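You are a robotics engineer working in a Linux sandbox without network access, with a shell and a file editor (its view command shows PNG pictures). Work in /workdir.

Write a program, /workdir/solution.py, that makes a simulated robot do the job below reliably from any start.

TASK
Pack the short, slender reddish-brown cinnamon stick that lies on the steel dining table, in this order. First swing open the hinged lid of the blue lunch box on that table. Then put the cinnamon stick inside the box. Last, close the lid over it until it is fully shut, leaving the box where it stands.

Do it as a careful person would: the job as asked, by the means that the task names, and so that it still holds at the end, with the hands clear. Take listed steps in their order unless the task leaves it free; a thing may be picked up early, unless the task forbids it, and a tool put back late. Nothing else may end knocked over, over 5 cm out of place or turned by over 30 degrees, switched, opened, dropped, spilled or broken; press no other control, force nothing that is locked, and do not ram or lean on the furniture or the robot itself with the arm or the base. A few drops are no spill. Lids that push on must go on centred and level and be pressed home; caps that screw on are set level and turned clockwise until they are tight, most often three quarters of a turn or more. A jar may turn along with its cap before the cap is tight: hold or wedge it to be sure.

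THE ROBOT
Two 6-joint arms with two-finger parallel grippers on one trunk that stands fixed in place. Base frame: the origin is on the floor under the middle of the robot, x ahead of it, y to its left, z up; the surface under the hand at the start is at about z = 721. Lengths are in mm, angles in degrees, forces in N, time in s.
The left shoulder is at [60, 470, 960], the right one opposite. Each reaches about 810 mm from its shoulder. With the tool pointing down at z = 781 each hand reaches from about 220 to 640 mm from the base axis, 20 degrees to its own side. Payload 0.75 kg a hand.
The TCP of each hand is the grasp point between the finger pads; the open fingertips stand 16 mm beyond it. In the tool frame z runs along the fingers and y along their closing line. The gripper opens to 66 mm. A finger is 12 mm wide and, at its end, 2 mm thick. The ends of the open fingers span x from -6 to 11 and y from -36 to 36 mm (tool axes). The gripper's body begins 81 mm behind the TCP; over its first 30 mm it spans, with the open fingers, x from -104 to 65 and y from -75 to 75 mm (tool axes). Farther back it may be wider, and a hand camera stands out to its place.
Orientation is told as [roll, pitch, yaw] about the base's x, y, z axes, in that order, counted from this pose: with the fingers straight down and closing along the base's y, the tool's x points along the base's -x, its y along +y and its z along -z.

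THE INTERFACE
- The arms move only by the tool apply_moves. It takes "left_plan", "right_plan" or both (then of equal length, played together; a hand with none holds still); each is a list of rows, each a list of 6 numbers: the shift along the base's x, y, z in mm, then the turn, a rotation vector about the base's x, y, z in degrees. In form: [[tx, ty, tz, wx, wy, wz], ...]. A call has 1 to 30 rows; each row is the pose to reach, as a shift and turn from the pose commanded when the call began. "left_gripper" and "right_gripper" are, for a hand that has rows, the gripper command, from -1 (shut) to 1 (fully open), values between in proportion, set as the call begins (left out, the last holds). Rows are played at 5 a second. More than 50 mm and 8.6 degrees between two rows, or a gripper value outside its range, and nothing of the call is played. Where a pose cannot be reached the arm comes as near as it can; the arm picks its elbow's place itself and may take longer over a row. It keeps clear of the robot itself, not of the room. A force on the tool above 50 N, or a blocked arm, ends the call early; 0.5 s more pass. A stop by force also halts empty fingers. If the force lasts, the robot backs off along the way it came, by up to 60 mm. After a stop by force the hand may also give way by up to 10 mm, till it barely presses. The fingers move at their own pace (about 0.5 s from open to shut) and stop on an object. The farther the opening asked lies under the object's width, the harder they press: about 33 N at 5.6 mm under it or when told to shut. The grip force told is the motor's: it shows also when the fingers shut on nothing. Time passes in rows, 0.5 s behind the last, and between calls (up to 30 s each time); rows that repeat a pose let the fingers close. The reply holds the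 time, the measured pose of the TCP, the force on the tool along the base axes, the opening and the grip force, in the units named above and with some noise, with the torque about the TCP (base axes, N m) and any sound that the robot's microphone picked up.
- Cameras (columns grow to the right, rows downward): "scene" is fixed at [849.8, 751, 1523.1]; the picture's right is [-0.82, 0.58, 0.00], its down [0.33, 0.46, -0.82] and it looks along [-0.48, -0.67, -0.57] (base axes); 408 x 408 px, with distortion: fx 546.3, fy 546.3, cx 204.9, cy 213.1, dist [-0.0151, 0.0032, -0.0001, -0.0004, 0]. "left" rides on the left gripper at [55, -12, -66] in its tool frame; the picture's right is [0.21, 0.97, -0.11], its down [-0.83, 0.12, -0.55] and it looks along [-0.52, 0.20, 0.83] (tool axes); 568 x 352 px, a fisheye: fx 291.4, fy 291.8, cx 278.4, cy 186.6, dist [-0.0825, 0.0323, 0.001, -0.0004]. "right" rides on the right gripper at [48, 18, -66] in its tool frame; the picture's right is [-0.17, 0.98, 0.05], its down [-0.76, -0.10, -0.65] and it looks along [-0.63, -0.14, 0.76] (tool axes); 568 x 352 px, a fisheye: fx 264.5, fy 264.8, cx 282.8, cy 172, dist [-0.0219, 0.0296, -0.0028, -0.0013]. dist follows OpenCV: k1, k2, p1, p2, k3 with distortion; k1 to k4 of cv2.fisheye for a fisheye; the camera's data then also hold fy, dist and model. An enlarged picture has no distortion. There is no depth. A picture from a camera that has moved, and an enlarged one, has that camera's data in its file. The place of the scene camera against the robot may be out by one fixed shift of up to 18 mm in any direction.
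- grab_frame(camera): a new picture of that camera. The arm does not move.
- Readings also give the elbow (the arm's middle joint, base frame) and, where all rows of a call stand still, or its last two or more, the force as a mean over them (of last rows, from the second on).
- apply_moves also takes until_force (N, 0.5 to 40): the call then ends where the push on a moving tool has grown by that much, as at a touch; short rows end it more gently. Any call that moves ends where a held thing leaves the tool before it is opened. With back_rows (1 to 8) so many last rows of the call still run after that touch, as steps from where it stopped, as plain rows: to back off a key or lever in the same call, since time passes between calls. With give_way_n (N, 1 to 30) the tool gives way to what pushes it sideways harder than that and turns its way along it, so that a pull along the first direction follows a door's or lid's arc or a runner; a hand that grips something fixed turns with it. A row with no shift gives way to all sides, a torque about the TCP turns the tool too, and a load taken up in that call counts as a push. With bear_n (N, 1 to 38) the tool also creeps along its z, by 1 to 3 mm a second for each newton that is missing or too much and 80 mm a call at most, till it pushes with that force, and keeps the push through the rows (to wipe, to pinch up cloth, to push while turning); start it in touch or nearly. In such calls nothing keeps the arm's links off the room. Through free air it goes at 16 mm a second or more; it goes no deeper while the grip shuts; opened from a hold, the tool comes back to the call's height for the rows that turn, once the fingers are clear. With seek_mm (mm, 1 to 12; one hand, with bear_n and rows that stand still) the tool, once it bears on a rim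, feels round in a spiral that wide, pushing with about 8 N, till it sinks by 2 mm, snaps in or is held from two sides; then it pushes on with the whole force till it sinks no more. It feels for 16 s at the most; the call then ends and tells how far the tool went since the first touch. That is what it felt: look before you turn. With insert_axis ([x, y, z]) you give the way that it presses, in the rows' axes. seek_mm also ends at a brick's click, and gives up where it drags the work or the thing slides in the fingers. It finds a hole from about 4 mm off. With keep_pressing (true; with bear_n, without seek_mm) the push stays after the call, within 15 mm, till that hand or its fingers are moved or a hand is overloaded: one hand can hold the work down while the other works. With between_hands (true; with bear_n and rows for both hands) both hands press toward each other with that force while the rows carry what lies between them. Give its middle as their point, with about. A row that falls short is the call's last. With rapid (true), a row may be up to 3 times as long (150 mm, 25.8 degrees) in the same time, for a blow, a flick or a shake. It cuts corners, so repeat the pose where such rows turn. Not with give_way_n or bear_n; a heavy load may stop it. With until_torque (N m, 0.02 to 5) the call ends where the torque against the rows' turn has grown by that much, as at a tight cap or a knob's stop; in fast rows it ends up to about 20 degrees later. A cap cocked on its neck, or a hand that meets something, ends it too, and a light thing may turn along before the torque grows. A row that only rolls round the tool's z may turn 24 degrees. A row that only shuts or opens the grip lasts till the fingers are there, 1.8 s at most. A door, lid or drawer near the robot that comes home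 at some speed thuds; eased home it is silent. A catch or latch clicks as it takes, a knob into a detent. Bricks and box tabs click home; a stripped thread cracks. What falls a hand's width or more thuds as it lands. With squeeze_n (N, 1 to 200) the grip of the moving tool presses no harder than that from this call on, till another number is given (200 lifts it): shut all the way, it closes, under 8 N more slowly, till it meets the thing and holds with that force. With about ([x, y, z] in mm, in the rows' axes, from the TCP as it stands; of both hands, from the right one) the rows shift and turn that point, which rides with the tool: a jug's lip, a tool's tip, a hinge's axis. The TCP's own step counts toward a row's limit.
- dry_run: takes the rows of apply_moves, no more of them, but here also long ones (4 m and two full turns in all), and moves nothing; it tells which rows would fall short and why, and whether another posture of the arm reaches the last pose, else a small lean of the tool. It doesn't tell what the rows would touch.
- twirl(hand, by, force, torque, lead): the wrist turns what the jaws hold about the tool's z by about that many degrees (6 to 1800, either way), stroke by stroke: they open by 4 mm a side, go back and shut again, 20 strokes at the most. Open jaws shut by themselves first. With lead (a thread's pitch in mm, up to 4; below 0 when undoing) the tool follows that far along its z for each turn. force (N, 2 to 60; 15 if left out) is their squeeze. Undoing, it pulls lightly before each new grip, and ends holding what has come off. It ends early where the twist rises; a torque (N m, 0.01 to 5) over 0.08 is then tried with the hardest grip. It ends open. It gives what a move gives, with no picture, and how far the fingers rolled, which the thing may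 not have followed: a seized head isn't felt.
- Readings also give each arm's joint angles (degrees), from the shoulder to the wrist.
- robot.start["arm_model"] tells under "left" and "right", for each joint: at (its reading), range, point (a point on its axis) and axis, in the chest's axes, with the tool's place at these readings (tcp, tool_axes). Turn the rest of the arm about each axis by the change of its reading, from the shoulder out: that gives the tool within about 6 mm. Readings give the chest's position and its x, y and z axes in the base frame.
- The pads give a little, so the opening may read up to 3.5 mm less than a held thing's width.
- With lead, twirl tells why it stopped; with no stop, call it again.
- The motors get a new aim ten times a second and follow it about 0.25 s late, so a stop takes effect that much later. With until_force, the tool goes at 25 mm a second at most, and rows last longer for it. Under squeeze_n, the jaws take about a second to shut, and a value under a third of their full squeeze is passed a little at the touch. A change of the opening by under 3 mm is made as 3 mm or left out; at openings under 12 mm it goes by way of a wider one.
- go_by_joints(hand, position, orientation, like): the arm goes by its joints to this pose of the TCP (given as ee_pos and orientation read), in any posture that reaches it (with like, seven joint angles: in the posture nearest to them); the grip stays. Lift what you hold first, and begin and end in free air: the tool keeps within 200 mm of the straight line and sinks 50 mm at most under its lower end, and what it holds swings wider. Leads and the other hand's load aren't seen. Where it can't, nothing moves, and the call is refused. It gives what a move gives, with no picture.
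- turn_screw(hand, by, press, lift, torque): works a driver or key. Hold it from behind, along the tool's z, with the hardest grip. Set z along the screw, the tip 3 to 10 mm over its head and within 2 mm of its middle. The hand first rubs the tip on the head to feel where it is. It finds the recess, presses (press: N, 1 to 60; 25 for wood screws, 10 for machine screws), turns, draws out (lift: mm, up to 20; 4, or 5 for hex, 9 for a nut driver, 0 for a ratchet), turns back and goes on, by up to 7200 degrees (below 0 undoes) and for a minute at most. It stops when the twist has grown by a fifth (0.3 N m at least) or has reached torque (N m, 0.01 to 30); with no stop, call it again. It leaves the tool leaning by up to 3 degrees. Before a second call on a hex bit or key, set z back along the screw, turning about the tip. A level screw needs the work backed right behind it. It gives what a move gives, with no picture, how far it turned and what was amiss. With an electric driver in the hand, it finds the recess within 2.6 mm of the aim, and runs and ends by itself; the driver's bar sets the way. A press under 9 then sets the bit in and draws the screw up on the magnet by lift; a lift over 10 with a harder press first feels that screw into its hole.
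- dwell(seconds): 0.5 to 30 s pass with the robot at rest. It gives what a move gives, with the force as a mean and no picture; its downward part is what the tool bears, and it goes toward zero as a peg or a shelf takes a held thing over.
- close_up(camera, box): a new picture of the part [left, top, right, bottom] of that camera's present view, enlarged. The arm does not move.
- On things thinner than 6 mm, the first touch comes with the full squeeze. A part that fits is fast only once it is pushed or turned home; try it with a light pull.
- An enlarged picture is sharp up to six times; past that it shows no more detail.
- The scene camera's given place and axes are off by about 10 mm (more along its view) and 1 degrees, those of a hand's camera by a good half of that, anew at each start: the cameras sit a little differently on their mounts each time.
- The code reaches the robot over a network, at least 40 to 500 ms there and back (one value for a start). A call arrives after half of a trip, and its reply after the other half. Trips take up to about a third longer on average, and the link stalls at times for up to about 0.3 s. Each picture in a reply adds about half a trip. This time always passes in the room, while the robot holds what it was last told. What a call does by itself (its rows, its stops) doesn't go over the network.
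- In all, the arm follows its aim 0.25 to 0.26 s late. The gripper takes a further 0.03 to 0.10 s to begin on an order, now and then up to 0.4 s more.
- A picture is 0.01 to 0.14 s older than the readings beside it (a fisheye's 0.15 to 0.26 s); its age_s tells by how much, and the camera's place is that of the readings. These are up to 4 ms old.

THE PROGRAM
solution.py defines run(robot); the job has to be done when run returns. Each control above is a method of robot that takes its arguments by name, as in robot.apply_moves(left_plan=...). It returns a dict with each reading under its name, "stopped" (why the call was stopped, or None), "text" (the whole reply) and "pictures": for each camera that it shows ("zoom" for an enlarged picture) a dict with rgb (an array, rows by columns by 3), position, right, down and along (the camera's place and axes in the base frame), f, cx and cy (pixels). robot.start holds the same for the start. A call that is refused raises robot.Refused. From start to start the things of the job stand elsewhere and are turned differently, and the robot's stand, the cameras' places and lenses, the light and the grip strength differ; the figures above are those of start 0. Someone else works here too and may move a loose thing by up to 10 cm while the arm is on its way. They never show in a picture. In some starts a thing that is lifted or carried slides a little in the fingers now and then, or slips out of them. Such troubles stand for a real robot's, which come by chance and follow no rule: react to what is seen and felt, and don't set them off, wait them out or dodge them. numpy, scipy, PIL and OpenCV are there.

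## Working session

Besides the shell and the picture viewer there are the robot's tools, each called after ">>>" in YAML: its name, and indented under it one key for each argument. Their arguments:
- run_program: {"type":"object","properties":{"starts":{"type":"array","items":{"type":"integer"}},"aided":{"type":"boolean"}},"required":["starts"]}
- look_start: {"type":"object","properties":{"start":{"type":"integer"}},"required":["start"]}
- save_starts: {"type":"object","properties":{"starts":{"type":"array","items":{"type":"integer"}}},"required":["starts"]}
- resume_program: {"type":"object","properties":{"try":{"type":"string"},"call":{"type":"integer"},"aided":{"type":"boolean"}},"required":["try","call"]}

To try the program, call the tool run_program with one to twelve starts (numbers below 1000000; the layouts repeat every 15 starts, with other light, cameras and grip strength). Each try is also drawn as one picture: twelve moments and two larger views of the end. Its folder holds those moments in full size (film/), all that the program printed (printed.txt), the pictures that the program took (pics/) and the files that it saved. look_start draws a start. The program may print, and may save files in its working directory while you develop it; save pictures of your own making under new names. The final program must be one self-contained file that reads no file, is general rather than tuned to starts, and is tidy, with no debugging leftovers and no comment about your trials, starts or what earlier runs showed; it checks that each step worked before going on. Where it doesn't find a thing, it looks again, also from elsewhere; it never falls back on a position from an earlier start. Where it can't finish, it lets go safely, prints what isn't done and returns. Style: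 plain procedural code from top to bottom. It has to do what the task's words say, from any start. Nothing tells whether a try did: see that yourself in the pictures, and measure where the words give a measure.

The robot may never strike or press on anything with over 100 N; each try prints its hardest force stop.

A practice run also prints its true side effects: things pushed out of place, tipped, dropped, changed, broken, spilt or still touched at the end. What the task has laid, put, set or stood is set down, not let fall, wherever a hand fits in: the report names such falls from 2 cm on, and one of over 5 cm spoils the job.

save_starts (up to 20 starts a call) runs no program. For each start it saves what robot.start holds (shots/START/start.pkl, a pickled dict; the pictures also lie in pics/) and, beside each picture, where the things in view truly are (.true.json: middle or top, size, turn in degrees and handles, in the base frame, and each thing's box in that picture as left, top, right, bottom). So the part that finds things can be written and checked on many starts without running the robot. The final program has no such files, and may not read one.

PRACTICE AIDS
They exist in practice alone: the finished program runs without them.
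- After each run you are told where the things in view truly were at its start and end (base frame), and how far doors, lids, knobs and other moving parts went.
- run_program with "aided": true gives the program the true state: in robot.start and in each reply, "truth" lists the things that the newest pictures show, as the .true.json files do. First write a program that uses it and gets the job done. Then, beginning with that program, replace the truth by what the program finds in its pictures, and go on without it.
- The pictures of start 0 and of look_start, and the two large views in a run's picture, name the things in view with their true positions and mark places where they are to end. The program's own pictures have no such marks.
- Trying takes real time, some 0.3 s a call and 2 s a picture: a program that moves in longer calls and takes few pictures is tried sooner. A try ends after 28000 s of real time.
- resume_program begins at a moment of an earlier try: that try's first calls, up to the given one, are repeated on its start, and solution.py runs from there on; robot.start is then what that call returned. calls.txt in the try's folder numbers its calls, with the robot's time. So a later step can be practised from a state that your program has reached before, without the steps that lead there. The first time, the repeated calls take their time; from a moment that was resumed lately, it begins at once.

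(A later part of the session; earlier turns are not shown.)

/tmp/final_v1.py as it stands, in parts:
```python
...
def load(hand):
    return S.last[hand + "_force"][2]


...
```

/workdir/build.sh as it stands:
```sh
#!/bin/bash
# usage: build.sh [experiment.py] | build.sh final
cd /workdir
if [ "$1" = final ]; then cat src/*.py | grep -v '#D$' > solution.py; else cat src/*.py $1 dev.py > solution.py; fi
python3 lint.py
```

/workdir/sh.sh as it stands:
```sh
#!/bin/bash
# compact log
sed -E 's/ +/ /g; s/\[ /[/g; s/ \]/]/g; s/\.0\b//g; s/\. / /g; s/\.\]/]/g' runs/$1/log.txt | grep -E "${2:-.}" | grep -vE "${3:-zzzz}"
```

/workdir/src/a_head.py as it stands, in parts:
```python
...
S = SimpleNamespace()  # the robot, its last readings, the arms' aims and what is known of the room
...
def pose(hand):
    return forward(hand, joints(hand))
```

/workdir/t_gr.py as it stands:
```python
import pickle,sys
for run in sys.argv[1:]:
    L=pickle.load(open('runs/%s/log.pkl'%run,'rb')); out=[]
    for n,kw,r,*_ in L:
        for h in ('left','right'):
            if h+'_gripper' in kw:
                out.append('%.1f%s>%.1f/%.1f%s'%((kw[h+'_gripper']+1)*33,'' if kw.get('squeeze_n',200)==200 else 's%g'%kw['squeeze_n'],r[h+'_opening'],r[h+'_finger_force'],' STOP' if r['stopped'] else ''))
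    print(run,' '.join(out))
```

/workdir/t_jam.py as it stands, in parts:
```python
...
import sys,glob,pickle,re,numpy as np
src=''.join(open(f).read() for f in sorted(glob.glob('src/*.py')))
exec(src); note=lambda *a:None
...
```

```bash
cd /workdir && ./sh.sh 107_start9 '^#(18[0-9]|19[0-9]|20[0-9]|21[0-9]|22[0-9]) ' | tail -32 | cut -c1-170; ./sh.sh 107_start179 '^#(42[4-9]|43[0-9]|44[0-9]) ' | cut -c1-170
```

```text
#195 pinch/grip r [302 35 729] e [-0 0 0] q [64 60 55 0 64 81] d5 -0.1 F [-2 -7 1] 15.7 T [453 -88 177 105] 0 [311, 33, 723]
#196 pinch/grip r [302 35 729] e [0 0 0] q [64 60 55 0 64 81] d5 0 F [-2 -5 1] 11.4 T [453 -88 177 105] 0 [311, 33, 723]
#197 pinch/grip r [302 35 729] e [0 0 0] q [64 60 55 0 64 81] d5 0 F [-4 -7 2] 15.4 T [453 -88 177 105] 0 [311, 33, 723]
#198 pinch/grip r [302 35 729] e [0 0 0] q [64 60 55 0 64 81] d5 0 F [-2 -5 1] 11.4 T [453 -88 177 105] 0 [311, 33, 723]
#199 pinch/grip r [302 35 729] e [0 0 0] q [64 60 55 0 64 81] d5 0 F [-3 -5 1] 14.4 T [453 -88 177 105] 0 [311, 33, 723]
#200 pinch/grip r [302 35 729] e [0 0 0] q [64 60 55 0 64 81] d5 0 F [-2 -6 2] 10.9 1.2 T [453 -88 177 105] 0 [311, 33, 723]
#201 pinch/grip r [302 35 729] e [0 0 0] q [64 60 55 0 64 81] d5 0 F [-3 -6 1] 13.9 T [453 -88 177 105] 0 [311, 33, 723]
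#202 pinch/grip r [302 35 729] e [0 0 0] q [64 60 55 0 64 81] d5 0 F [-2 -6 1] 10.7 3.1 T [453 -88 177 105] 0 [311, 33, 723]
#203 take_stick/glide r [302 36 744] e [0.4 0.3 -0.8] q [64 59 54 0 66 81] d5 0.09 F [4 6 -8] 10.7 2.6 T [453 -88 177 105] 0 [311, 34, 738]
#205 nudge/bear_down r [302 38 744] e [0.6 1.4 1.5] q [64 59 55 0 66 81] d5 0.02 F [6 12 -3] 10.7 3.2 T [453 -88 177 105] 0 
#206 nudge/bear_down r [303 38 744] e [1.7 1.9 3.2] q [64 59 55 0 66 81] d5 0.09 F [-9 -20 2] 10.7 2 T [453 -88 177 105] 0 
#207 nudge/bear_down r [303 38 744] e [2.3 2.5 5.1] q [64 59 55 0 66 81] d5 0.07 F [-8 -17 3] 10.7 2 T [453 -88 177 105] 0 
#208 nudge/bear_down r [302 39 744] e [2.1 3.6 7.2] q [64 59 55 0 66 81] d5 0.14 F [-11 -20 3] 10.7 2.8 T [453 -88 177 105] 0 
#209 nudge/bear_down r [302 38 743] e [2.2 3.7 8.2] q [64 59 54 0 66 81] d5 -0.24 F [-9 -15 3] 10.7 2.9 T [453 -88 177 105] 0 
#210 nudge/bear_down r [303 37 741] e [4 3.2 7.8] q [64 59 54 0 66 81] d5 -0.13 F [-7 -14 4] 10.7 2.9 T [453 -88 177 105] 0 
#211 nudge/bear_down r [302 39 739] e [3.4 5.5 8.4] q [64 59 54 0 65 81] d5 -0.13 F [-5 -8 4] 10.7 2.7 T [453 -88 177 105] 0 
#212 nudge/bear_down r [302 38 738] e [4.1 4.9 8.9] q [64 60 54 0 65 81] d5 -0.1 F [-5 -11 3] 10.7 2.7 T [453 -88 177 105] 0 
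#213 nudge/bear_down r [301 37 735] e [3 4.4 8.6] q [64 60 54 0 66 81] d5 -0.14 F [-5 -9 5] 10.7 2.6 T [453 -88 177 105] 0 
#214 nudge/bear_down r [302 38 735] e [4.4 5.7 10.4] q [64 60 54 0 65 81] d5 -0.23 F [0 1 4] 10.7 3 T [453 -88 177 105] 0 
#215 nudge/bear_down r [302 38 734] e [4.3 6 11.3] q [64 60 54 0 65 81] d5 -0.19 F [1 2 4] 10.7 2.8 T [453 -88 177 105] 0 
#216 nudge/bear_down r [302 37 732] e [4.4 5.9 11.4] q [64 60 55 0 65 81] d5 -0.19 F [2 4 5] 10.7 2.6 T [453 -88 177 105] 0 
#217 nudge/bear_down r [301 37 730] e [4 5.4 10.9] q [64 60 55 0 65 81] d5 -0.22 F [-11 -23 6] 10.6 2.2 T [453 -88 177 105] 0 
#218 nudge/bear_down r [301 37 730] e [3.9 5.3 12.9] q [64 60 54 0 65 81] d5 -0.21 F [-12 -24 9] 10.6 2.6 T [453 -88 177 105] 0 
#219 nudge/bear_down r [301 37 730] e [3.8 5.2 14.9] q [64 60 54 0 65 81] d5 -0.21 F [9 19 1] 10.6 2.3 stopped in row 2 (right hand): the held thing left the tool; the co
#220 let_go/glide r [302 37 767] e [0.1 -0.6 -7.2] q [64 57 53 0 70 81] d5 -0.02 F [-2 -1 -7] 10.7 2.5 T [453 -88 177 105] 0 
#221 park/travel r [390 -186 1001] e [2.7 5.3 9.9] q [39 15 81 2 83 45] d5 -0.21 F [14 11 1] 10.7 2.7 T [453 -88 177 105] 0 [396, -192, 990]
#222 park/travel r [329 -340 1066] e [-1 0.2 6] q [25 -12 102 1 88 23] d5 -0.54 F [11 5 3] 10.7 3.1 T [453 -88 177 105] 0 [334, -345, 1053]
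#223 gaze/travel l [451 87 893] e [-1.4 0.4 -10.1] q [26 48 61 54 83 4] d5 0.06 F [-21 10 1] 65.9 T [453 -88 177 105] 0 [334, -345, 1053]
#224 gaze/travel l [463 61 867] e [0.5 0.2 -1.5] q [27 57 52 62 83 1] d5 0.11 F [-19 11 3] 65.9 T [453 -88 177 105] 0 [333, -345, 1053]
#226 park/travel l [355 296 1052] e [0.5 -0.4 7.1] q [25 -2 93 11 89 24] d5 -1.17 F [15 -8 3] 65.9 T [453 -88 177 105] 0 [333, -345, 1053]
#227 park/travel l [330 341 1063] e [0 1.5 3] q [24 -12 102 3 88 29] d5 -0.45 F [14 -6 5] 65.9 T [453 -88 177 105] 0 [333, -345, 1053]
#229 gaze/travel l [247 94 945] e [-0.7 -0.2 -3.9] q [68 24 80 -9 88 30] d5 0.23 F [-6 16 -2] 65.9 T [453 -88 177 105] 0 [333, -345, 1053]
#424 pinch/grip r [281 -42 742] e [0 0 0] q [63 52 71 2 68 99] d5 0 F [1 1 -2] 14 T [319 -162 163 105] 0 [279, -40, 730]
#425 pinch/grip r [281 -42 742] e [0 0 0] q [63 52 71 2 68 99] d5 0 F [1 3 0] 10.5 2.3 T [319 -162 163 105] 0 [279, -40, 730]
#426 take_stick/glide r [279 -46 755] e [-1.9 -3.9 -3] q [63 50 72 1 69 99] d5 0.21 F [7 13 -8] 10.5 2.2 T [319 -162 163 105] 0 [278, -44, 743]
#429 nudge/bear_down r [279 -46 754] e [-0.2 -0.4 1.5] q [63 50 72 1 69 99] d5 -0.09 F [-1 -1 -2] 10.5 2.3 T [319 -162 163 105] 0 
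#430 nudge/bear_down r [281 -44 753] e [1.4 2.2 2.7] q [63 50 72 1 68 99] d5 -0.16 F [-2 -6 2] 10.5 2 T [319 -162 163 105] 0 
#431 nudge/bear_down r [280 -43 753] e [1.2 3.7 4.6] q [63 50 72 2 68 99] d5 -0.24 F [0 0 3] 10.5 2.3 T [319 -162 163 105] 0 
#432 nudge/bear_down r [279 -47 750] e [0 1.1 4.1] q [63 50 72 1 69 99] d5 -0.38 F [-5 -12 4] 10.5 2.2 T [319 -162 163 105] 0 
#433 nudge/bear_down r [280 -46 749] e [1.4 1.3 4.8] q [63 50 72 1 69 99] d5 -0.28 F [-6 -14 5] 10.5 2.1 T [319 -162 163 105] 0 
#434 nudge/bear_down r [280 -45 748] e [1.7 2.6 5.6] q [63 50 72 1 68 99] d5 -0.19 F [-5 -12 5] 10.5 2.6 T [319 -162 163 105] 0 
#435 nudge/bear_down r [279 -45 746] e [0.6 3.5 5.5] q [63 51 72 2 68 99] d5 -0.25 F [-6 -12 5] 10.5 2.8 T [319 -162 163 105] 0 
#436 nudge/bear_down r [280 -45 743] e [1.5 3.3 4.8] q [63 51 71 1 68 99] d5 -0.26 F [-8 -15 4] 10.5 2.5 T [319 -162 163 105] 0 
#437 nudge/bear_down r [280 -45 741] e [1.4 3.6 5.1] q [63 51 71 1 68 99] d5 -0.33 F [-7 -13 6] 10.5 2.2 T [319 -162 163 105] 0 
#438 nudge/bear_down r [280 -45 741] e [1.6 4 7] q [63 51 71 1 68 99] d5 -0.32 F [-4 -10 7] 10.5 2 T [319 -162 163 105] 0 
#439 nudge/bear_down r [280 -45 740] e [2 5 7.5] q [63 51 71 1 68 98] d5 -0.39 F [0 2 1] 10.1 1.2 stopped in row 2 (right hand): the held thing left the tool; the command
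#440 let_go/glide r [287 -37 778] e [0.4 -0.9 -5.5] q [63 50 67 1 75 99] d5 0.01 F [1 3 -7] 10.1 1.4 T [319 -162 163 105] 0 
#441 park/travel r [364 -247 1018] e [1.8 4.4 8.4] q [37 6 90 1 85 46] d5 -0.16 F [12 10 3] 10.1 1.5 T [319 -162 163 105] 0 [364, -242, 1007]
#442 park/travel r [330 -339 1063] e [0.1 1.5 3] q [27 -12 102 0 87 25] d5 -0.35 F [10 7 3] 10.1 T [319 -162 163 105] 0 [333, -334, 1051]
#443 gaze/travel l [399 518 933] e [-1 -2.1 -4] q [-17 19 95 14 96 -61] d5 0.27 F [-15 -4 -2] 66.1 T [319 -162 163 105] 0 [333, -334, 1051]
#444 gaze/travel l [381 600 884] e [-1.7 0.5 -0.5] q [-33 29 92 19 97 -94] d5 -0.24 F [-14 -10 0] 66.1 T [319 -162 163 105] 0 [333, -334, 1051]
#446 gaze/travel l [316 612 898] e [1.8 0.3 2.6] q [-46 16 111 25 88 -87] d5 0.28 F [10 10 -4] 66.1 T [319 -162 163 105] 0 [333, -334, 1051]
#448 gaze/travel l [491 491 916] e [-0.8 0.4 -5.4] q [-19 29 85 34 88 4] d5 0.28 F [-17 -4 0] 66.1 T [319 -162 163 105] 0 [333, -334, 1051]
#449 gaze/travel l [557 224 961] e [1.9 0.6 -3.8] q [11 42 55 44 88 102] d5 1.53 F [-25 5 -1] 66.1 T [319 -162 163 105] 0 [333, -334, 1051]
```

```bash
cd /workdir && grep -n "^SQUEEZE\|SQUEEZE =" /tmp/final_v1.py; cat > t_sq.py <<'EOF'
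import pickle,sys,glob,os,numpy as np
rows=[]
for d in sorted(glob.glob('runs/*/log.pkl')):
    n=int(d[5:8])
    if n<36: continue
    try: L=pickle.load(open(d,'rb'))
    except Exception: continue
    dia=None; out=[]
    for i,(nm,kw,r,*_) in enumerate(L):
        for t in r.get('truth',[]):
            if t['name']=='cinnamon quill' and 'size' in t: dia=t['size']
        for h in ('left','right'):
            if h+'_gripper' in kw and kw.get('squeeze_n',200)<200:
                later=[x[2] for x in L[i+1:i+6] if h+'_opening' in x[2]]
                prev=[x[2] for x in L[:i] if h+'_opening' in x[2]][-1]
                out.append('s%g %.1f>%.1f/%.1f..%s'%(kw['squeeze_n'],prev[h+'_opening'],r[h+'_opening'],r[h+'_finger_force'],later and '%.1f/%.1f'%(later[-1][h+'_opening'],later[-1][h+'_finger_force'])))
    if out: rows.append((d[5:-8],dia,out[:3]))
    del L
pickle.dump(rows,open('/tmp/sq.pkl','wb'))
for r in rows: print(r[0].replace('start',''),r[1] and r[1][0],*r[2],end=' | ')
EOF
time python3 t_sq.py | cut -c1-9000
```

```text
1292:SQUEEZE = 5
042_0 12.0 s11 43.5>26.5/8.0..11.5/11.9 s11 11.5>27.4/0.0..65.9/0.1 | 042_8 13.0 s11 45.4>18.7/10.4..11.5/10.9 s11 11.5>28.4/0.0..65.9/0.1 | 043_11 12.0 s11 43.4>10.8/12.1..10.8/12.3 s11 10.8>27.6/0.1..65.8/0.1 | 043_2 11.0 s11 42.8>31.7/9.7..10.1/14.5 s11 10.1>28.1/0.2..65.9/0.0 | 043_3 12.0 s11 43.6>26.2/9.0..10.3/10.7 s11 10.3>28.3/0.0..66.0/0.1 | 043_6 11.0 s11 42.0>35.9/9.5..4.4/10.4 s11 4.4>28.4/0.1..66.0/0.2 | 043_7 12.0 s11 44.9>42.7/9.3..65.6/0.1 s11 44.7>40.0/9.3..65.8/0.0 s11 45.3>44.2/9.1..66.0/0.0 | 044_1 13.0 s5 35.6>11.5/7.2..11.5/7.1 s5 11.5>27.6/0.0..65.5/0.2 | 044_10 12.0 s5 36.0>0.0/21.5..65.8/0.0 s5 35.7>10.8/5.7..10.8/6.0 s5 11.2>27.6/0.1..66.1/0.0 | 044_12 13.0 s5 36.0>12.0/3.0..9.8/3.8 s5 9.8>27.8/0.0..65.8/0.2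 | 044_5 13.0 s5 35.7>9.9/5.6..66.1/0.0 s5 36.0>0.0/19.5..66.1/0.0 s5 36.0>9.6/4.2..66.1/0.1 | 045_10 12.0 s5 36.0>10.8/5.5..10.8/5.9 s5 10.8>28.0/0.0..66.1/0.1 | 045_14 11.0 s5 36.0>10.0/11.8..10.0/11.4 s5 10.0>28.0/0.0..66.0/0.0 | 045_4 12.0 s5 36.0>10.8/10.5..10.8/10.5 s5 10.8>27.7/0.0..65.9/0.2 s5 36.0>10.8/11.2..10.8/10.9 | 045_5 13.0 s5 35.7>11.6/6.1..11.6/6.5 s5 11.6>27.8/0.0..65.8/0.0 | 045_6 11.0 s5 36.1>9.7/3.7..9.7/3.9 s5 9.5>27.5/0.0..66.0/0.0 | 045_9 12.0 s5 36.0>8.6/6.1..8.6/5.6 s5 8.6>27.7/0.0..65.8/0.1 | 046_103 13.0 s5 36.0>11.9/5.9..11.9/6.0 s5 11.9>28.0/0.1..66.1/0.1 | 046_109 12.0 s5 36.0>9.6/4.3..9.6/4.6 s5 9.6>27.6/0.0..66.0/0.0 | 046_111 11.0 s5 36.0>10.2/12.3..10.2/12.8 s5 10.2>28.2/0.0..66.0/0.1 | 046_112 12.0 s5 36.1>9.0/5.2..9.0/4.9 s5 9.0>27.9/0.1..66.0/0.1 | 046_115 12.0 s5 36.1>11.0/7.3..11.0/7.4 s5 11.0>28.1/0.1..66.1/0.0 | 046_117 13.0 s5 36.0>11.3/6.6..11.3/6.6 s5 11.2>28.1/0.1..65.9/0.1 | 046_119 11.0 s5 35.9>10.1/11.6..10.1/11.5 s5 10.1>27.9/0.1..65.9/0.0 | 048_151 13.0 s5 36.0>9.0/6.4..9.0/6.5 s5 9.2>28.2/0.2..66.0/0.1 | 048_153 12.0 s5 36.1>10.6/11.4..10.6/11.5 s5 10.6>28.5/0.1..66.1/0.0 | 048_154 12.0 s5 36.1>11.0/10.1..11.0/10.4 s5 11.0>27.9/0.0..66.0/0.1 | 048_156 11.0 s5 36.1>10.6/5.2..10.6/5.6 s5 10.6>28.5/0.1..66.0/0.0 | 048_157 12.0 s5 36.0>10.7/11.5..10.7/10.9 s5 10.7>27.6/0.1..65.7/0.1 | 048_158 13.0 s5 36.0>12.2/3.7..12.2/3.6 s5 12.2>28.2/0.1..66.0/0.0 | 048_159 12.0 s5 35.9>10.6/11.7..10.6/11.4 s5 10.6>27.5/0.1..66.0/0.1 | 048_160 12.0 s5 35.9>10.5/5.5..10.5/5.6 s5 10.5>28.6/0.2..65.9/0.1 | 048_161 12.0 s5 36.0>11.3/7.2..11.3/7.1 s5 11.5>27.5/0.1..65.5/0.0 | 048_162 13.0 s5 36.1>12.3/3.9..12.3/3.6 s5 12.3>28.3/0.0..66.1/0.0 | 048_163 13.0 s5 35.0>11.9/7.2..11.9/7.4 s5 11.9>27.9/0.0..66.0/0.1 | 048_164 11.0 s5 36.1>10.6/5.4..10.6/6.5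 s5 10.6>27.7/0.0..65.7/0.1 | 049_156 11.0 s5 36.1>10.6/4.9..10.6/5.3 s5 10.6>28.5/0.0..66.0/0.1 | 049_157 12.0 s5 36.0>10.7/11.7..10.7/10.9 s5 10.7>27.6/0.0..65.7/0.1 | 049_159 12.0 s5 35.9>10.6/11.1..10.6/11.3 s5 10.6>27.5/0.1..65.5/0.0 | 049_161 12.0 s5 36.0>11.3/6.8..11.3/7.1 s5 11.3>28.4/0.2..66.1/0.0 s5 36.0>11.2/11.9..11.2/11.2 | 049_163 13.0 s5 35.9>12.2/4.0..12.2/4.0 s5 12.2>28.2/0.0..66.0/0.1 | 049_164 11.0 s5 35.7>10.3/9.7..10.3/9.5 s5 10.3>28.1/0.1..66.1/0.1 | 051_154 12.0 s5 35.6>11.7/2.7..11.7/3.1 s5 11.7>27.5/0.1..65.6/0.2 | 051_156 11.0 s5 36.1>10.1/8.9..10.1/9.1 s5 10.1>28.1/0.0..66.0/0.1 | 051_157 12.0 s5 35.9>10.7/11.0..10.7/11.0 s5 10.7>27.6/0.1..65.7/0.0 | 051_160 12.0 s5 35.9>10.5/5.7..10.5/5.9 s5 10.5>27.5/0.0..65.9/0.0 | 051_162 13.0 s5 36.1>12.3/4.1..12.3/3.8 s5 12.3>28.3/0.1..66.1/0.1 | 051_163 13.0 s5 35.9>12.2/4.7..12.2/4.0 s5 12.2>28.2/0.0..66.0/0.0 | 051_164 11.0 s5 36.1>10.6/6.3..10.6/6.1 s5 10.6>27.7/0.1..65.7/0.0 | 052_109 12.0 s5 36.0>9.6/4.5..9.6/3.6 s5 9.6>27.6/0.0..65.5/0.1 | 052_169 12.0 s5 36.1>9.5/7.1..9.5/6.3 s5 9.5>27.7/0.1..65.7/0.2 | 052_171 11.0 s5 35.9>9.9/12.2..9.7/11.6 s5 9.7>27.7/0.1..65.6/0.0 | 052_172 12.0 s5 36.0>11.2/8.5..11.2/8.1 s5 11.2>28.2/0.1..66.0/0.0 | 052_173 13.0 s5 36.0>12.5/5.2..12.5/5.7 s5 12.5>28.3/0.0..66.0/0.1 | 052_174 12.0 s5 35.6>10.8/11.3..10.8/10.8 s5 10.8>27.7/0.1..65.9/0.1 | 052_178 13.0 s5 36.0>12.0/6.1..12.0/6.4 s5 12.0>27.8/0.1..66.0/0.0 | 052_179 11.0 s5 35.7>8.0/6.2..8.0/6.3 s5 8.0>28.0/0.0..65.8/0.0 | 053_300 None s5 36.0>11.6/8.5..11.6/8.9 s5 11.6>27.5/0.1..65.6/0.1 | 053_301 None s5 36.1>12.0/5.7..12.0/5.6 s5 12.0>28.1/0.1..66.0/0.1 | 053_302 None s5 35.9>10.3/9.7..10.3/9.9 s5 10.3>28.3/0.1..65.9/0.1 | 053_303 None s5 35.9>10.5/11.4..10.5/11.4 s5 10.5>28.5/0.1..65.9/0.0 | 053_304 None s5 36.0>11.0/10.5..11.0/10.8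 s5 11.0>27.8/0.2..65.8/0.1 | 053_305 None s5 36.0>10.4/4.1..10.4/3.9 s5 10.4>28.4/0.0..66.0/0.2 | 053_306 None s5 35.9>10.2/12.9..10.2/13.1 s5 10.0>28.1/0.1..66.0/0.2 | 053_307 None s5 35.9>10.9/11.0..10.9/10.2 s5 10.9>27.9/0.0..66.0/0.1 | 054_308 None s5 36.0>12.1/7.1..12.1/6.6 s5 12.1>28.1/0.0..66.1/0.0 | 054_309 None s5 36.0>10.9/8.5..10.9/8.3 s5 10.9>28.1/0.1..66.0/0.0 | 054_310 None s5 36.1>11.0/10.6..11.0/10.7 s5 11.4>28.1/0.1..66.1/0.1 | 054_311 None s5 36.0>11.6/6.5..11.6/6.5 s5 11.6>28.6/0.0..66.0/0.1 | 054_312 None s5 36.0>11.3/6.0..11.3/6.6 s5 11.3>28.4/0.1..65.9/0.1 | 054_313 None s5 36.0>11.9/3.2..11.9/3.9 s5 11.9>28.0/0.0..66.1/0.0 | 054_314 None s5 36.0>8.9/3.8..8.9/4.2 s5 8.9>28.1/0.0..66.0/0.0 | 055_315 12.0 s5 36.1>9.9/3.9..0.0/15.3 s5 9.9>24.7/0.1..66.1/0.0 s5 24.7>0.0/15.3..66.1/0.1 | 055_317 11.0 s5 36.0>10.3/4.6..0.0/12.7 s5 10.3>25.2/0.2..65.5/0.0 s5 25.2>0.0/12.7..65.5/0.0 | 055_320 13.0 s5 36.0>9.0/5.4..0.4/0.1 s5 9.0>25.2/0.1..65.9/0.0 s5 25.2>0.4/0.1..65.9/0.1 | 055_325 12.0 s5 36.0>11.2/6.1..0.0/7.1 s5 11.2>25.3/0.0..65.9/0.0 s5 25.3>0.0/7.1..65.9/0.0 | 055_326 12.0 s5 36.0>11.2/11.5..0.3/0.1 s5 11.2>25.1/0.1..0.3/0.0 s5 25.1>0.3/0.1..0.3/0.1 | 055_327 13.0 s5 36.0>12.0/3.3..0.2/0.0 s5 12.0>25.0/0.1..65.9/0.1 s5 25.0>0.2/0.0..65.9/0.1 | 077_315 12.0 s8 36.1>11.0/7.6..25.1/0.0 s8 11.0>25.1/0.0..65.4/0.1 s8 25.1>0.0/15.0..65.4/0.0 | 077_318 12.0 s8 36.1>9.9/5.8..25.1/0.0 s8 9.9>25.1/0.0..66.0/0.1 s8 25.1>0.0/17.0..66.0/0.1 | 077_319 12.0 s8 36.0>10.9/9.0..24.9/0.0 s8 10.9>24.9/0.0..0.0/23.2 s8 24.9>0.0/22.6..0.0/23.5 | 077_320 13.0 s8 36.0>6.8/7.9..24.8/0.1 s8 6.8>24.8/0.1..65.9/0.0 s8 24.8>0.0/22.8..65.9/0.0 | 077_323 13.0 s8 35.9>11.7/7.6..24.7/0.0 s8 11.7>24.7/0.0..65.6/0.0 s8 24.7>0.0/21.9..65.6/0.0 | 077_326 12.0 s8 36.0>11.2/9.8..25.1/0.0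 s8 11.2>25.1/0.0..0.0/14.7 s8 25.1>0.0/15.0..0.0/15.6 | 081_320 13.0 s8 36.4>11.2/3.1..9.7/0.8 s8 28.1>11.2/3.6..9.7/0.8 s8 28.1>9.7/0.8..[] | 082_320 13.0 s8 20.5>14.4/0.1..10.4/0.0 s8 14.4>11.5/0.1..10.4/0.0 s8 11.5>11.5/0.1..10.4/0.1 | 083_320 13.0 s5 18.4>10.1/4.1..[] | 086_320 13.0 s5 16.6>10.4/3.8..10.4/3.7 s5 10.8>26.3/0.0..65.5/0.0 s5 17.3>8.3/6.4..8.3/6.2 | 087_151 13.0 s5 16.4>9.6/6.1..24.6/0.1 s5 9.6>24.6/0.1..66.0/0.1 s5 24.6>0.0/0.1..66.0/0.1 | 087_315 12.0 s5 17.1>11.4/4.8..25.5/0.1 s5 11.4>25.5/0.1..66.1/0.0 s5 25.5>0.0/26.0..66.1/0.0 | 087_321 11.0 s5 14.0>9.0/9.4..25.2/0.0 s5 9.0>25.2/0.0..65.9/0.1 s5 25.2>0.4/0.1..65.9/0.0 | 087_322 12.0 s5 15.6>10.8/11.2..24.8/0.1 s5 10.8>24.8/0.1..66.0/0.1 s5 24.8>0.0/0.1..66.0/0.1 | 087_324 12.0 s5 15.7>10.9/6.9..24.9/0.1 s5 10.9>24.9/0.1..65.8/0.0 s5 24.9>0.0/0.1..65.8/0.0 | 087_326 12.0 s5 15.8>11.5/7.0..25.4/0.1 s5 11.5>25.4/0.1..0.0/26.1 s5 25.4>0.0/25.9..0.0/26.1 | 087_328 13.0 s5 16.8>12.2/4.1..25.2/0.1 s5 12.2>25.2/0.1..65.8/0.1 s5 25.2>0.0/15.1..65.8/0.1 | 092_318 12.0 s5 14.5>6.0/6.3..6.0/6.3 s5 6.0>27.8/0.0..66.0/0.0 | 092_321 11.0 s5 15.5>10.1/6.3..10.1/5.7 s5 10.1>28.1/0.0..65.9/0.1 | 092_324 12.0 s5 15.7>10.4/12.9..10.4/12.8 s5 10.4>28.6/0.8..66.1/0.0 | 092_325 12.0 s5 17.3>11.4/6.8..11.4/7.5 s5 11.0>27.5/0.1..65.9/0.1 | 
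real	0m9.899s
user	0m2.045s
sys	0m2.224s
```

```bash
cd /workdir && cat > /tmp/a.py <<'EOF'
import pickle,sys
for run,calls in (('107_start317',(120,140,162,184,186,208,212)),('092_start318',(146,152,156,170))):
    L=pickle.load(open('runs/%s/log.pkl'%run,'rb'))
    for c in calls:
        for t in L[c][2].get('truth',[]):
            if t['name']=='cinnamon quill': print(run,c,{k:v for k,v in t.items() if k not in('name',)}); break
    print(list(L[calls[2]][2].keys()), list(L[calls[2]][2]['pictures'].keys()))
L=pickle.load(open('runs/107_start317/log.pkl','rb'))
print([(round(L[c][2]['time_s']-L[c-1][2]['time_s'],1),L[c][2]['left_opening'],L[c][2]['left_finger_force']) for c in range(137,186)])
print(L[162][2]['text'][:700])
EOF
python3 /tmp/a.py | cut -c1-1100; ls runs/107_start317/pics | tail -22 | tr '\n' ' '
```

```text
107_start317 120 {'centre': [339.0, 109.0, 727.0], 'size': [11.0, 52.0, 11.0], 'yaw': -56.0, 'tilt': 0, 'foot_top_z': [721.0, 733.0]}
107_start317 140 {'centre': [339.0, 109.0, 727.0], 'size': [11.0, 52.0, 11.0], 'yaw': -56.0, 'tilt': 0, 'foot_top_z': [721.0, 733.0]}
107_start317 162 {'centre': [338.0, 109.0, 727.0], 'size': [11.0, 52.0, 11.0], 'yaw': -57.0, 'tilt': 0, 'foot_top_z': [721.0, 733.0]}
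107_start317 184 {'centre': [339.0, 109.0, 727.0], 'size': [11.0, 52.0, 11.0], 'yaw': -56.0, 'tilt': 0, 'foot_top_z': [721.0, 733.0]}
107_start317 186 {'centre': [338.0, 111.0, 739.0], 'size': [11.0, 52.0, 11.0], 'yaw': -56.0, 'tilt': 1, 'foot_top_z': [734.0, 745.0]}
107_start317 208 {'centre': [494.0, 132.0, 730.0], 'size': [11.0, 52.0, 11.0], 'yaw': -88.0, 'tilt': 57, 'foot_top_z': [722.0, 738.0]}
107_start317 212 {'centre': [494.0, 133.0, 730.0], 'size': [11.0, 52.0, 11.0], 'yaw': -88.0, 'tilt': 57, 'foot_top_z': [722.0, 738.0]}
['stopped', 'text', 'time_s', 'left_ee_pos', 'left_orientation', 'left_force', 'left_mean force', 'left_wrist_torque', 'left_opening', 'left_finger_force', 'left_joint angles', 'left_elbow', 'right_ee_pos', 'right_orientation', 'right_force', 'right_mean force', 'right_wrist_torque', 'right_opening', 'right_finger_force', 'right_joint angles', 'right_elbow', "left joints allow a turn about the tool's z of", 'chest position', 'chest axes', 'truth', 'pictures'] []
092_start318 146 {'centre': [361.0, -259.0, 732.0], 'size': [12.0, 53.0, 12.0], 'yaw': -6.0, 'tilt': 0, 'foot_top_z': [726.0, 738.0]}
092_start318 152 {'centre': [358.0, -261.0, 755.0], 'size': [12.0, 53.0, 12.0], 'yaw': -6.0, 'tilt': 1, 'foot_top_z': [749.0, 761.0]}
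092_start318 156 {'centre': [533.0, -64.0, 757.0], 'size': [12.0, 53.0, 12.0], 'yaw': -24.0, 'tilt': 24, 'foot_top_z': [741.0, 773.0]}
092_start318 170 {'centre': [534.0, -63.0, 743.0], 'size': [12.0, 53.0, 12.0], 'yaw': -23.0, 'tilt': 17, 'foot_top_z': [730.0, 757.0]}
['stopped', 'text', 'time_s', 'left_ee_pos', 'left_orientation', 'left_force', 'left_wrist_torque', 'left_opening', 'left_finger_force', 'left_joint angles', 'left_elbow', 'right_ee_pos', 'right_orientation', 'right_force', 'right_wrist_torque', 'right_opening', 'right_finger_force', 'right_joint angles', 'right_elbow', "right joints allow a turn about the tool's z of", 'chest position', 'chest axes', 'truth', 'pictures'] []
[(1.4, 17.8, 0.1), (1.6, 13.9, 0.0), (1.2, 16.7, 0.1), (1.2, 12.8, 0.1), (1.1, 16.7, 0.0), (1.2, 12.8, 0.1), (1.2, 16.7, 0.1), (1.3, 12.8, 0.0), (1.1, 15.8, 0.0), (1.2, 11.9, 0.1), (1.2, 15.8, 0.1), (1.3, 11.9, 0.1), (1.2, 15.8, 0.1), (1.2, 11.9, 0.0), (1.2, 15.8, 0.1), (1.4, 11.9, 0.1), (1.2, 14.8, 0.2), (1.2, 11.2, 1.1), (1.2, 15.1, 0.0), (2.1, 10.6, 0.1), (1.2, 14.6, 0.0), (1.4, 10.6, 0.1), (1.2, 14.6, 0.1), (1.4, 10.6, 0.0), (1.1, 13.7, 0.1), (1.2, 9.9, 1.3), (1.3, 13.9, 0.0), (2.2, 9.9, 0.0), (1.2, 13.0, 0.0), (1.2, 9.7, 0.1), (1.2, 12.8, 0.0), (1.2, 9.7, 0.0), (1.2, 12.8, 0.1), (2.1, 8.5, 0.4), (1.2, 12.4, 0.1), (1.2, 8.8, 0.0), (1.2, 11.9, 0.0), (1.3, 8.1, 1.5), (1.2, 12.1, 0.0), (2.0, 8.5, 0.1), (1.2, 11.5, 0.1), (1.4, 7.4, 1.0), (1.2, 11.3, 0.0), (1.4, 7.2, 1.4), (1.2, 11.2, 0.1), (1.4, 7.0, 1.5), (1.2, 11.0, 0.1), (1.4, 6.8, 2.1), (2.0, 6.8, 2.2)]
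time_s: 310.1
left_ee_pos: [340.0, 107.8, 736.7]
left_orientation: [0.5, -0.8, 29.9]
left_force: [-1.8, 1.1, 0.4]
left_mean force: [-1.2, 1.84, -0.28]
left_wrist_torque: [-0.04, 0.03, 0.02]
left_opening: 9.9
left_finger_force: 1.3
left_joint angles: [52.6, 41.5, 0.0, 92.5, -1.1, 46.3, 83.2]
left_elbow: [208.1, 277.2, 1144.8]
right_ee_pos: [323.2, -345.8, 1061.6]
right_orientation: [-0.2, 2.0, -0.3]
right_force: [11.3, 5.6, 2.5]
right_mean force: [11.12, 5.61, 3.25]
right_wrist_torque: [0.19, -0.21, 0.04]
right_opening: 66.1
right_finger_force: 0.1
right_joint angles: [24.8, -11.7, 0.0, 102.5, 0.7, 91.0, 25.0]
right_elbow: [58.0, -471.0, 1265.9]
left joints allow a turn about the tool's z of:
142_right.json 142_right.png 148_left.json 148_left.png 150_left.json 150_left.png 220_scene.json 220_scene.png 250_left.json 250_left.png 255_right.json 255_right.png 257_right.json 257_right.png 262_left.json 262_left.png 277_right.json 277_right.png 283_left.json 283_left.png 298_right.json 298_right.png 
```

```bash
cd /workdir && cat > t_sq2.py <<'EOF'
import pickle,sys,glob,os
exec(''.join(open(f).read() for f in sorted(glob.glob('src/*.py'))))
rows=[]
def st(r):
    for t in r.get('truth',[]):
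        if t['name']=='cinnamon quill' and 'size' in t: return t
for d in sorted(glob.glob('runs/*/log.pkl')):
    n=int(d[5:8])
    if n<42: continue
    try: L=pickle.load(open(d,'rb'))
    except Exception: continue
    for h in ('left','right'):
        idx=[i for i,x in enumerate(L) if h+'_opening' in x[2] and 4<x[2][h+'_opening']<14 and x[2][h+'_finger_force']>1.2 and st(x[2]) and st(x[2])['foot_top_z'][0]>st(L[0][2] if st(L[0][2]) else x[2])['foot_top_z'][0]+4]
        if not idx: continue
        i=idx[0]; j=max(k for k in range(i) if L[k][2].get(h+'_opening',0)>26) if any(L[k][2].get(h+'_opening',0)>26 for k in range(i)) else 0
        a,b=st(L[j][2]),st(L[i][2]); r=L[i][2]
        if not a or L[i][3] is None or len(L[i][3])!=36: continue
        S.known=L[i][3]; S.last=r
        p,ax=pose(h); loc=(np.array(b['centre'])-p)@ax
        dia=b['size'][1]/4.75
        f=r[h+'_finger_force']; o=r[h+'_opening']
        rows.append((round(dia-o-f/10,1),d[5:-8].replace('start',''),h[0],'d%.1f'%dia,o,f,'tilt',a['tilt'],b['tilt'],'loc',np.round(loc).astype(int).tolist(),'lean',int(np.degrees(np.arcsin(ax[2,0]))),int(np.degrees(np.arcsin(ax[2,1])))))
    del L
for r in sorted(rows): print(*r)
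EOF
python3 t_sq2.py
```

```text
-1.0 087_326 r d11.8 12.1 7.0 tilt 0 1 loc [9, -6, 20] lean -8 20
-0.7 042_0 l d12.0 11.5 11.9 tilt 0 1 loc [7, -4, 16] lean 0 0
-0.7 046_111 l d10.7 10.2 12.4 tilt 0 1 loc [-1, 2, 13] lean 10 0
-0.6 043_2 l d10.9 10.1 14.1 tilt 0 0 loc [-2, 0, 16] lean 0 0
-0.6 049_161 r d11.8 11.2 11.5 tilt 0 1 loc [15, -1, 18] lean 0 0
-0.6 052_173 r d12.4 12.5 5.3 tilt 0 0 loc [-4, -2, 12] lean 0 1
-0.6 055_326 l d11.8 11.2 11.6 tilt 0 1 loc [-5, 0, 13] lean 1 0
-0.5 048_153 r d11.2 10.6 10.4 tilt 0 1 loc [10, -2, 15] lean 0 0
-0.5 048_162 r d12.2 12.3 4.3 tilt 0 0 loc [-2, 0, 14] lean 0 0
-0.5 051_162 r d12.2 12.3 3.9 tilt 0 0 loc [-2, 0, 15] lean 0 0
-0.4 045_4 r d11.6 10.8 11.3 tilt 0 1 loc [21, 1, 12] lean -11 0
-0.4 048_154 l d11.6 11.0 10.2 tilt 0 1 loc [-1, -3, 15] lean 0 0
-0.4 048_156 l d10.7 10.6 5.1 tilt 0 1 loc [0, 0, 11] lean 20 0
-0.4 048_159 r d11.4 10.6 11.9 tilt 0 1 loc [8, 1, 11] lean 0 0
-0.4 048_163 r d12.2 11.9 6.7 tilt 0 0 loc [1, -4, 12] lean 0 0
-0.4 049_156 l d10.7 10.6 5.4 tilt 0 0 loc [-3, -1, 10] lean 20 0
-0.4 049_159 r d11.4 10.6 11.5 tilt 0 1 loc [-2, 1, 10] lean 0 0
-0.4 049_163 r d12.2 12.2 3.7 tilt 0 2 loc [11, 4, 12] lean 0 0
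-0.4 051_154 l d11.6 11.7 3.1 tilt 0 0 loc [-3, -5, 13] lean 0 1
-0.4 051_163 r d12.2 12.2 3.9 tilt 0 0 loc [1, -3, 13] lean 0 1
-0.4 052_172 l d11.6 11.2 8.1 tilt 0 1 loc [5, -2, 9] lean 0 1
-0.4 052_174 r d11.4 10.8 9.9 tilt 0 1 loc [1, -3, 9] lean 0 0
-0.4 052_178 r d12.2 12.0 6.4 tilt 0 1 loc [2, -5, 12] lean 0 0
-0.4 077_326 l d11.8 11.2 9.6 tilt 0 0 loc [-5, 0, 12] lean 10 0
-0.4 077_326 r d11.8 11.2 10.2 tilt 90 89 loc [10, -2, 17] lean 0 0
-0.4 087_326 l d11.8 11.5 7.1 tilt 0 11 loc [4, 0, 14] lean -9 -11
-0.4 087_328 r d12.2 12.2 4.0 tilt 0 0 loc [5, -4, 8] lean 0 0
-0.3 043_3 r d11.2 10.3 11.8 tilt 0 0 loc [4, -2, 19] lean 0 0
-0.3 045_4 l d11.6 10.8 11.1 tilt 0 1 loc [9, 5, 12] lean 0 0
-0.3 046_119 r d10.9 10.1 11.5 tilt 0 0 loc [3, 4, 14] lean 0 0
-0.3 049_161 l d11.8 11.3 7.4 tilt 0 1 loc [-6, 0, 13] lean 10 0
-0.3 049_164 r d10.9 10.3 9.4 tilt 0 2 loc [11, -3, 15] lean 0 0
-0.3 051_156 l d10.7 10.1 9.0 tilt 0 0 loc [-4, -1, 12] lean 20 0
-0.3 051_157 l d11.6 10.7 11.6 tilt 0 2 loc [3, 2, 10] lean 0 0
-0.3 051_164 r d10.9 10.6 6.7 tilt 0 1 loc [-4, 2, 13] lean 0 0
-0.3 052_171 l d10.7 9.9 11.5 tilt 0 2 loc [-5, 1, 14] lean 20 0
-0.3 087_322 l d11.6 10.8 11.0 tilt 0 0 loc [6, -3, 10] lean 0 0
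-0.3 087_324 r d11.4 10.9 7.3 tilt 0 2 loc [10, -1, 10] lean 0 2
-0.3 092_324 r d11.4 10.4 12.3 tilt 0 0 loc [0, -1, 9] lean 0 -1
-0.3 092_325 r d11.8 11.4 7.2 tilt 0 2 loc [4, -1, 13] lean -17 0
-0.3 106_324 r d11.4 11.5 1.7 tilt 0 2 loc [8, 1, 8] lean 0 1
-0.3 106_325 r d11.8 11.4 6.5 tilt 0 0 loc [3, 0, 12] lean -19 -1
-0.3 107_316 r d12.2 12.4 1.5 tilt 0 3 loc [12, -4, 13] lean 9 -3
-0.2 043_11 l d11.8 10.8 12.1 tilt 0 1 loc [4, 0, 10] lean 9 0
-0.2 043_7 l d11.6 10.8 9.9 tilt 0 0 loc [1, 3, 13] lean 0 0
-0.2 045_14 r d10.9 10.0 11.7 tilt 0 0 loc [-3, 2, 13] lean 0 0
-0.2 046_103 r d12.2 11.9 5.3 tilt 0 1 loc [12, 5, 11] lean 0 0
-0.2 048_157 l d11.6 10.7 11.0 tilt 0 0 loc [3, 3, 11] lean 0 0
-0.2 048_158 r d12.4 12.2 4.0 tilt 0 0 loc [2, -2, 11] lean 0 0
-0.2 048_161 l d11.8 11.3 6.8 tilt 0 12 loc [-5, 0, 15] lean 9 -11
-0.2 048_164 r d10.9 10.6 5.7 tilt 0 0 loc [-2, 2, 12] lean 0 0
-0.2 049_157 l d11.6 10.7 11.0 tilt 0 1 loc [5, -3, 12] lean 0 0
-0.2 077_319 l d11.6 10.9 8.6 tilt 0 1 loc [0, -5, 11] lean 0 0
-0.1 042_8 r d12.4 11.5 10.6 tilt 0 2 loc [6, -3, 10] lean 0 -1
-0.1 044_5 l d12.2 11.9 4.3 tilt 45 0 loc [8, 1, 15] lean 0 0
-0.1 045_5 l d12.2 11.6 6.7 tilt 0 1 loc [12, -1, 15] lean 0 0
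-0.1 055_327 r d12.2 12.0 3.4 tilt 0 0 loc [-2, 3, 12] lean 0 0
0.0 044_1 r d12.2 11.5 7.0 tilt 0 3 loc [12, 1, 13] lean 0 0
-0.0 055_325 r d11.8 11.2 6.0 tilt 0 1 loc [14, 0, 13] lean -20 0
0.0 077_323 r d12.4 11.7 7.0 tilt 0 1 loc [8, -3, 14] lean 0 0
0.0 092_321 l d10.7 10.1 6.3 tilt 0 1 loc [2, 1, 7] lean -18 0
-0.0 106_318 r d11.2 11.0 1.8 tilt 0 0 loc [2, 4, 15] lean 0 0
-0.0 107_179 r d10.9 10.8 1.7 tilt 0 2 loc [7, 4, 11] lean 0 -2
0.1 046_115 r d11.8 11.0 6.9 tilt 0 0 loc [21, 0, 16] lean -21 0
0.1 055_317 l d10.9 10.3 5.6 tilt 0 1 loc [0, -1, 14] lean 0 0
0.1 087_315 l d12.0 11.4 4.7 tilt 0 1 loc [14, -4, 15] lean 0 0
0.2 077_315 l d12.0 11.0 7.9 tilt 0 1 loc [18, -3, 18] lean 0 0
0.2 107_315 l d12.0 11.0 7.5 tilt 0 1 loc [5, -3, 11] lean 0 1
0.3 046_117 r d12.2 11.3 6.4 tilt 0 1 loc [9, -3, 13] lean 0 0
0.3 107_151 r d12.2 11.2 7.4 tilt 0 3 loc [15, -1, 14] lean 7 -3
0.4 044_10 r d11.8 10.8 5.5 tilt 0 0 loc [22, -1, 17] lean -19 0
0.4 045_10 r d11.8 10.8 5.9 tilt 0 1 loc [22, -1, 15] lean -21 0
0.4 107_9 r d11.4 10.7 2.6 tilt 0 0 loc [-9, 1, 6] lean 0 0
0.6 045_6 l d10.7 9.7 4.2 tilt 0 0 loc [2, 4, 10] lean 10 0
0.7 051_160 r d11.8 10.5 5.8 tilt 0 0 loc [14, 0, 12] lean -21 0
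0.7 077_318 r d11.2 9.9 5.9 tilt 0 1 loc [8, -2, 17] lean 0 0
0.7 087_321 l d10.7 9.0 10.1 tilt 0 0 loc [5, 0, 9] lean 19 0
0.8 048_160 r d11.8 10.5 5.3 tilt 0 0 loc [18, -2, 14] lean -21 0
1.4 052_169 l d11.6 9.5 7.0 tilt 0 0 loc [-2, -6, 12] lean 0 0
1.4 086_320 l d12.2 10.4 4.2 tilt 0 1 loc [4, -2, 14] lean 0 0
1.4 106_320 l d12.2 10.4 4.3 tilt 0 5 loc [2, 3, 10] lean 0 3
1.5 046_109 l d11.6 9.6 4.8 tilt 0 2 loc [-3, -6, 12] lean 0 0
1.6 052_109 l d11.6 9.6 4.2 tilt 0 0 loc [11, 3, 11] lean 0 0
1.7 055_315 l d12.0 9.9 4.1 tilt 0 0 loc [20, -3, 18] lean 0 0
2.0 044_12 r d12.2 9.8 4.0 tilt 0 2 loc [-4, 0, 13] lean 0 0
2.0 046_112 l d11.6 9.0 5.4 tilt 0 1 loc [5, 3, 11] lean 0 0
2.0 087_151 r d12.2 9.6 5.9 tilt 0 3 loc [14, -2, 12] lean 0 -2
2.2 045_9 r d11.4 8.6 5.6 tilt 0 1 loc [9, 2, 19] lean 0 -1
2.3 052_179 r d10.9 8.0 6.8 tilt 0 1 loc [1, 2, 12] lean 0 0
2.6 048_151 r d12.2 9.0 6.5 tilt 0 0 loc [5, -2, 15] lean 0 0
2.7 055_320 l d12.2 9.0 5.5 tilt 0 2 loc [-4, -3, 18] lean 0 1
3.9 107_317 l d10.9 6.8 2.2 tilt 0 1 loc [6, -1, 11] lean 0 0
4.5 092_318 r d11.2 6.0 6.6 tilt 0 1 loc [2, 2, 13] lean 0 0
4.7 077_320 l d12.2 6.8 7.4 tilt 0 1 loc [-1, -3, 19] lean 1 1
5.3 043_6 l d10.7 4.4 10.0 tilt 0 0 loc [5, -1, 9] lean 9 0
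```

```bash
cd /workdir && for r in $(ls runs | grep -E '^(08[1-6]|09[3-9])'); do python3 t_gr.py $r | sed -E 's/66.0>6[0-9.]+\/[0-9.]+ ?//g' | cut -c1-700; done; cat res.py
```

```text
081_start320 10.0s8>11.2/3.1 28.0>28.1/0.1 10.0s8>11.2/3.6 28.0>28.1/0.1 9.5s8>9.7/0.8 STOP
082_start320 20.0>20.5/0.0 13.0s8>14.4/0.1 12.5s8>11.5/0.1 12.0s8>11.5/0.1 11.5s8>11.5/0.1 11.0s8>11.5/0.1 10.5s8>10.4/0.0 10.0s8>10.4/0.0 9.5s8>10.4/0.1 9.0s8>10.4/0.1 8.5s8>13.3/0.3 8.0s8>10.1/0.1 7.5s8>10.1/0.0 17.0>17.3/0.0 13.0s8>14.0/0.1 17.0>17.3/0.0 12.5s8>14.0/0.1 17.0>17.3/0.0 12.0s8>11.9/0.1 17.0>16.9/0.2 11.5s8>13.7/0.0 17.0>16.9/0.1 11.0s8>10.8/0.1 17.0>16.9/0.1 10.5s8>10.8/0.1 17.0>16.9/0.1 10.0s8>10.4/0.1 17.0>17.3/0.0 9.5s8>10.8/0.1 17.0>16.9/0.0 9.0s8>14.0/0.0 17.0>17.3/0.1 8.5s8>7.9/0.1 17.0>17.3/0.0 8.0s8>8.3/0.0 17.0>17.3/0.1 7.5s8>6.5/0.3 17.0s8>16.9/3.0 13.0s8>14.4/1.9 12.5s8>12.2/3.0 12.0s8>12.2/1.9 11.5s8>12.2/2.2 11.0s8>12.2/0.4 10.5s8>11.2/0.1 10.0s8>9.7/0.0 17.0>15
083_start320 18.0>18.7/1.8 12.5>13.3/1.3 18.0>17.6/0.1 11.0>11.5/3.3 18.0>18.4/0.1 9.7>10.4/3.6 18.0>18.4/0.1 0.0s5>10.1/4.1
084_start320 36.0>36.0/0.0 18.0>18.4/0.8 11.3>11.9/2.5 18.0>18.0/0.1 10.7>10.4/0.0 STOP 36.0>36.0/0.2 18.0>18.4/0.1 11.3>11.5/0.1 18.0>18.4/0.1 10.7>10.4/0.1 18.0>18.4/0.1 10.1>10.4/0.0 18.0>18.4/0.0 9.5>8.6/0.0 18.0>17.6/0.0 8.9>9.7/0.0 18.0>17.6/0.2 8.3>9.4/0.0 18.0>18.4/0.1 7.7>8.6/0.0 18.0>17.6/0.0 7.1>7.2/0.7 18.0>18.4/0.0 6.5>6.8/1.7 18.0>17.6/0.0 36.0>36.0/0.0 18.0>17.6/0.1 11.3>10.8/0.1 18.0>17.3/0.1 10.7>10.8/0.0 18.0>17.3/0.0 10.1>10.1/0.1 18.0>18.0/0.1 9.5>10.1/0.1 18.0>18.0/0.0 8.9>8.3/0.1 18.0>18.4/0.1 8.3>8.3/0.0 18.0>18.4/0.2 7.7>6.8/0.2 18.0>18.0/0.1 7.1>7.9/0.1 18.0>17.6/0.1 6.5>6.5/2.8 STOP 28.0>26.6/0.0 
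086_start320 36.0>36.0/0.0 24.0>23.8/0.1 16.7>16.6/0.0 0.0s5>10.4/3.8 28.0s5>26.3/0.0 36.0>35.6/0.0 24.0>23.8/0.1 16.8>17.3/0.3 0.0s5>8.3/6.4 28.0s5>27.0/0.1 36.0>36.0/0.0 24.0>24.5/0.1 16.7>16.6/0.5 0.0s5>5.8/6.3 28.0s5>26.6/0.1 
094_start318 30.0>29.7/0.0 17.0>17.5/0.1 12.1>12.4/0.1 8.9>9.0/0.3 STOP 30.0>29.0/0.0 17.0>17.0/0.1 12.1>12.0/0.1 8.9>10.1/0.4 30.0>28.3/0.1 17.0>17.0/0.0 12.1>12.0/0.1 8.9>9.4/0.2 30.0>28.8/0.1
# usage: res.py RUN CALL 'body'  -> builds solution.py that resumes with the state logged at that call
import sys,pickle,os
Lg=pickle.load(open('runs/%s/log.pkl'%sys.argv[1],'rb')); k=int(sys.argv[2])
open('x_res.py','w').write('''
def experiment(robot):
    begin(robot)
    for k, v in %r.items(): setattr(S, k, pickle.loads(v))
    S.last = pickle.loads(%r)
    for h in SIDE: come_to_rest(h, S.lead[h])
    def show(t, h='left'): print(t, '%%.1f/%%.1f' %% (S.last[h+'_opening'], S.last[h+'_finger_force']), end=' | ')
    %s
'''%(Lg[k][4],pickle.dumps({a:b for a,b in next(e[2] for e in Lg[k::-1] if 'left_ee_pos' in e[2]).items() if a not in('pictures','truth')}),sys.argv[3]))
os.system('./build.sh x_res.py')Traceback (most recent call last):
  File "/workdir/t_gr.py", line 3, in <module>
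    L=pickle.load(open('runs/%s/log.pkl'%run,'rb')); out=[]
                  ~~~~^^^^^^^^^^^^^^^^^^^^^^^^^^^^
FileNotFoundError: [Errno 2] No such file or directory: 'runs/085_start319/log.pkl'
Traceback (most recent call last):
  File "/workdir/t_gr.py", line 3, in <module>
    L=pickle.load(open('runs/%s/log.pkl'%run,'rb')); out=[]
                  ~~~~^^^^^^^^^^^^^^^^^^^^^^^^^^^^
FileNotFoundError: [Errno 2] No such file or directory: 'runs/093_start318/log.pkl'
Traceback (most recent call last):
  File "/workdir/t_gr.py", line 3, in <module>
    L=pickle.load(open('runs/%s/log.pkl'%run,'rb')); out=[]
                  ~~~~^^^^^^^^^^^^^^^^^^^^^^^^^^^^
FileNotFoundError: [Errno 2] No such file or directory: 'runs/095_start318/log.pkl'
Traceback (most recent call last):
  File "/workdir/t_gr.py", line 3, in <module>
    L=pickle.load(open('runs/%s/log.pkl'%run,'rb')); out=[]
                  ~~~~^^^^^^^^^^^^^^^^^^^^^^^^^^^^
FileNotFoundError: [Errno 2] No such file or directory: 'runs/096_start318/log.pkl'
Traceback (most recent call last):
  File "/workdir/t_gr.py", line 3, in <module>
    L=pickle.load(open('runs/%s/log.pkl'%run,'rb')); out=[]
                  ~~~~^^^^^^^^^^^^^^^^^^^^^^^^^^^^
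FileNotFoundError: [Errno 2] No such file or directory: 'runs/097_start318/log.pkl'
Traceback (most recent call last):
  File "/workdir/t_gr.py", line 3, in <module>
    L=pickle.load(open('runs/%s/log.pkl'%run,'rb')); out=[]
                  ~~~~^^^^^^^^^^^^^^^^^^^^^^^^^^^^
FileNotFoundError: [Errno 2] No such file or directory: 'runs/098_start318/log.pkl'
Traceback (most recent call last):
  File "/workdir/t_gr.py", line 3, in <module>
    L=pickle.load(open('runs/%s/log.pkl'%run,'rb')); out=[]
                  ~~~~^^^^^^^^^^^^^^^^^^^^^^^^^^^^
FileNotFoundError: [Errno 2] No such file or directory: 'runs/099_start318/log.pkl'
```

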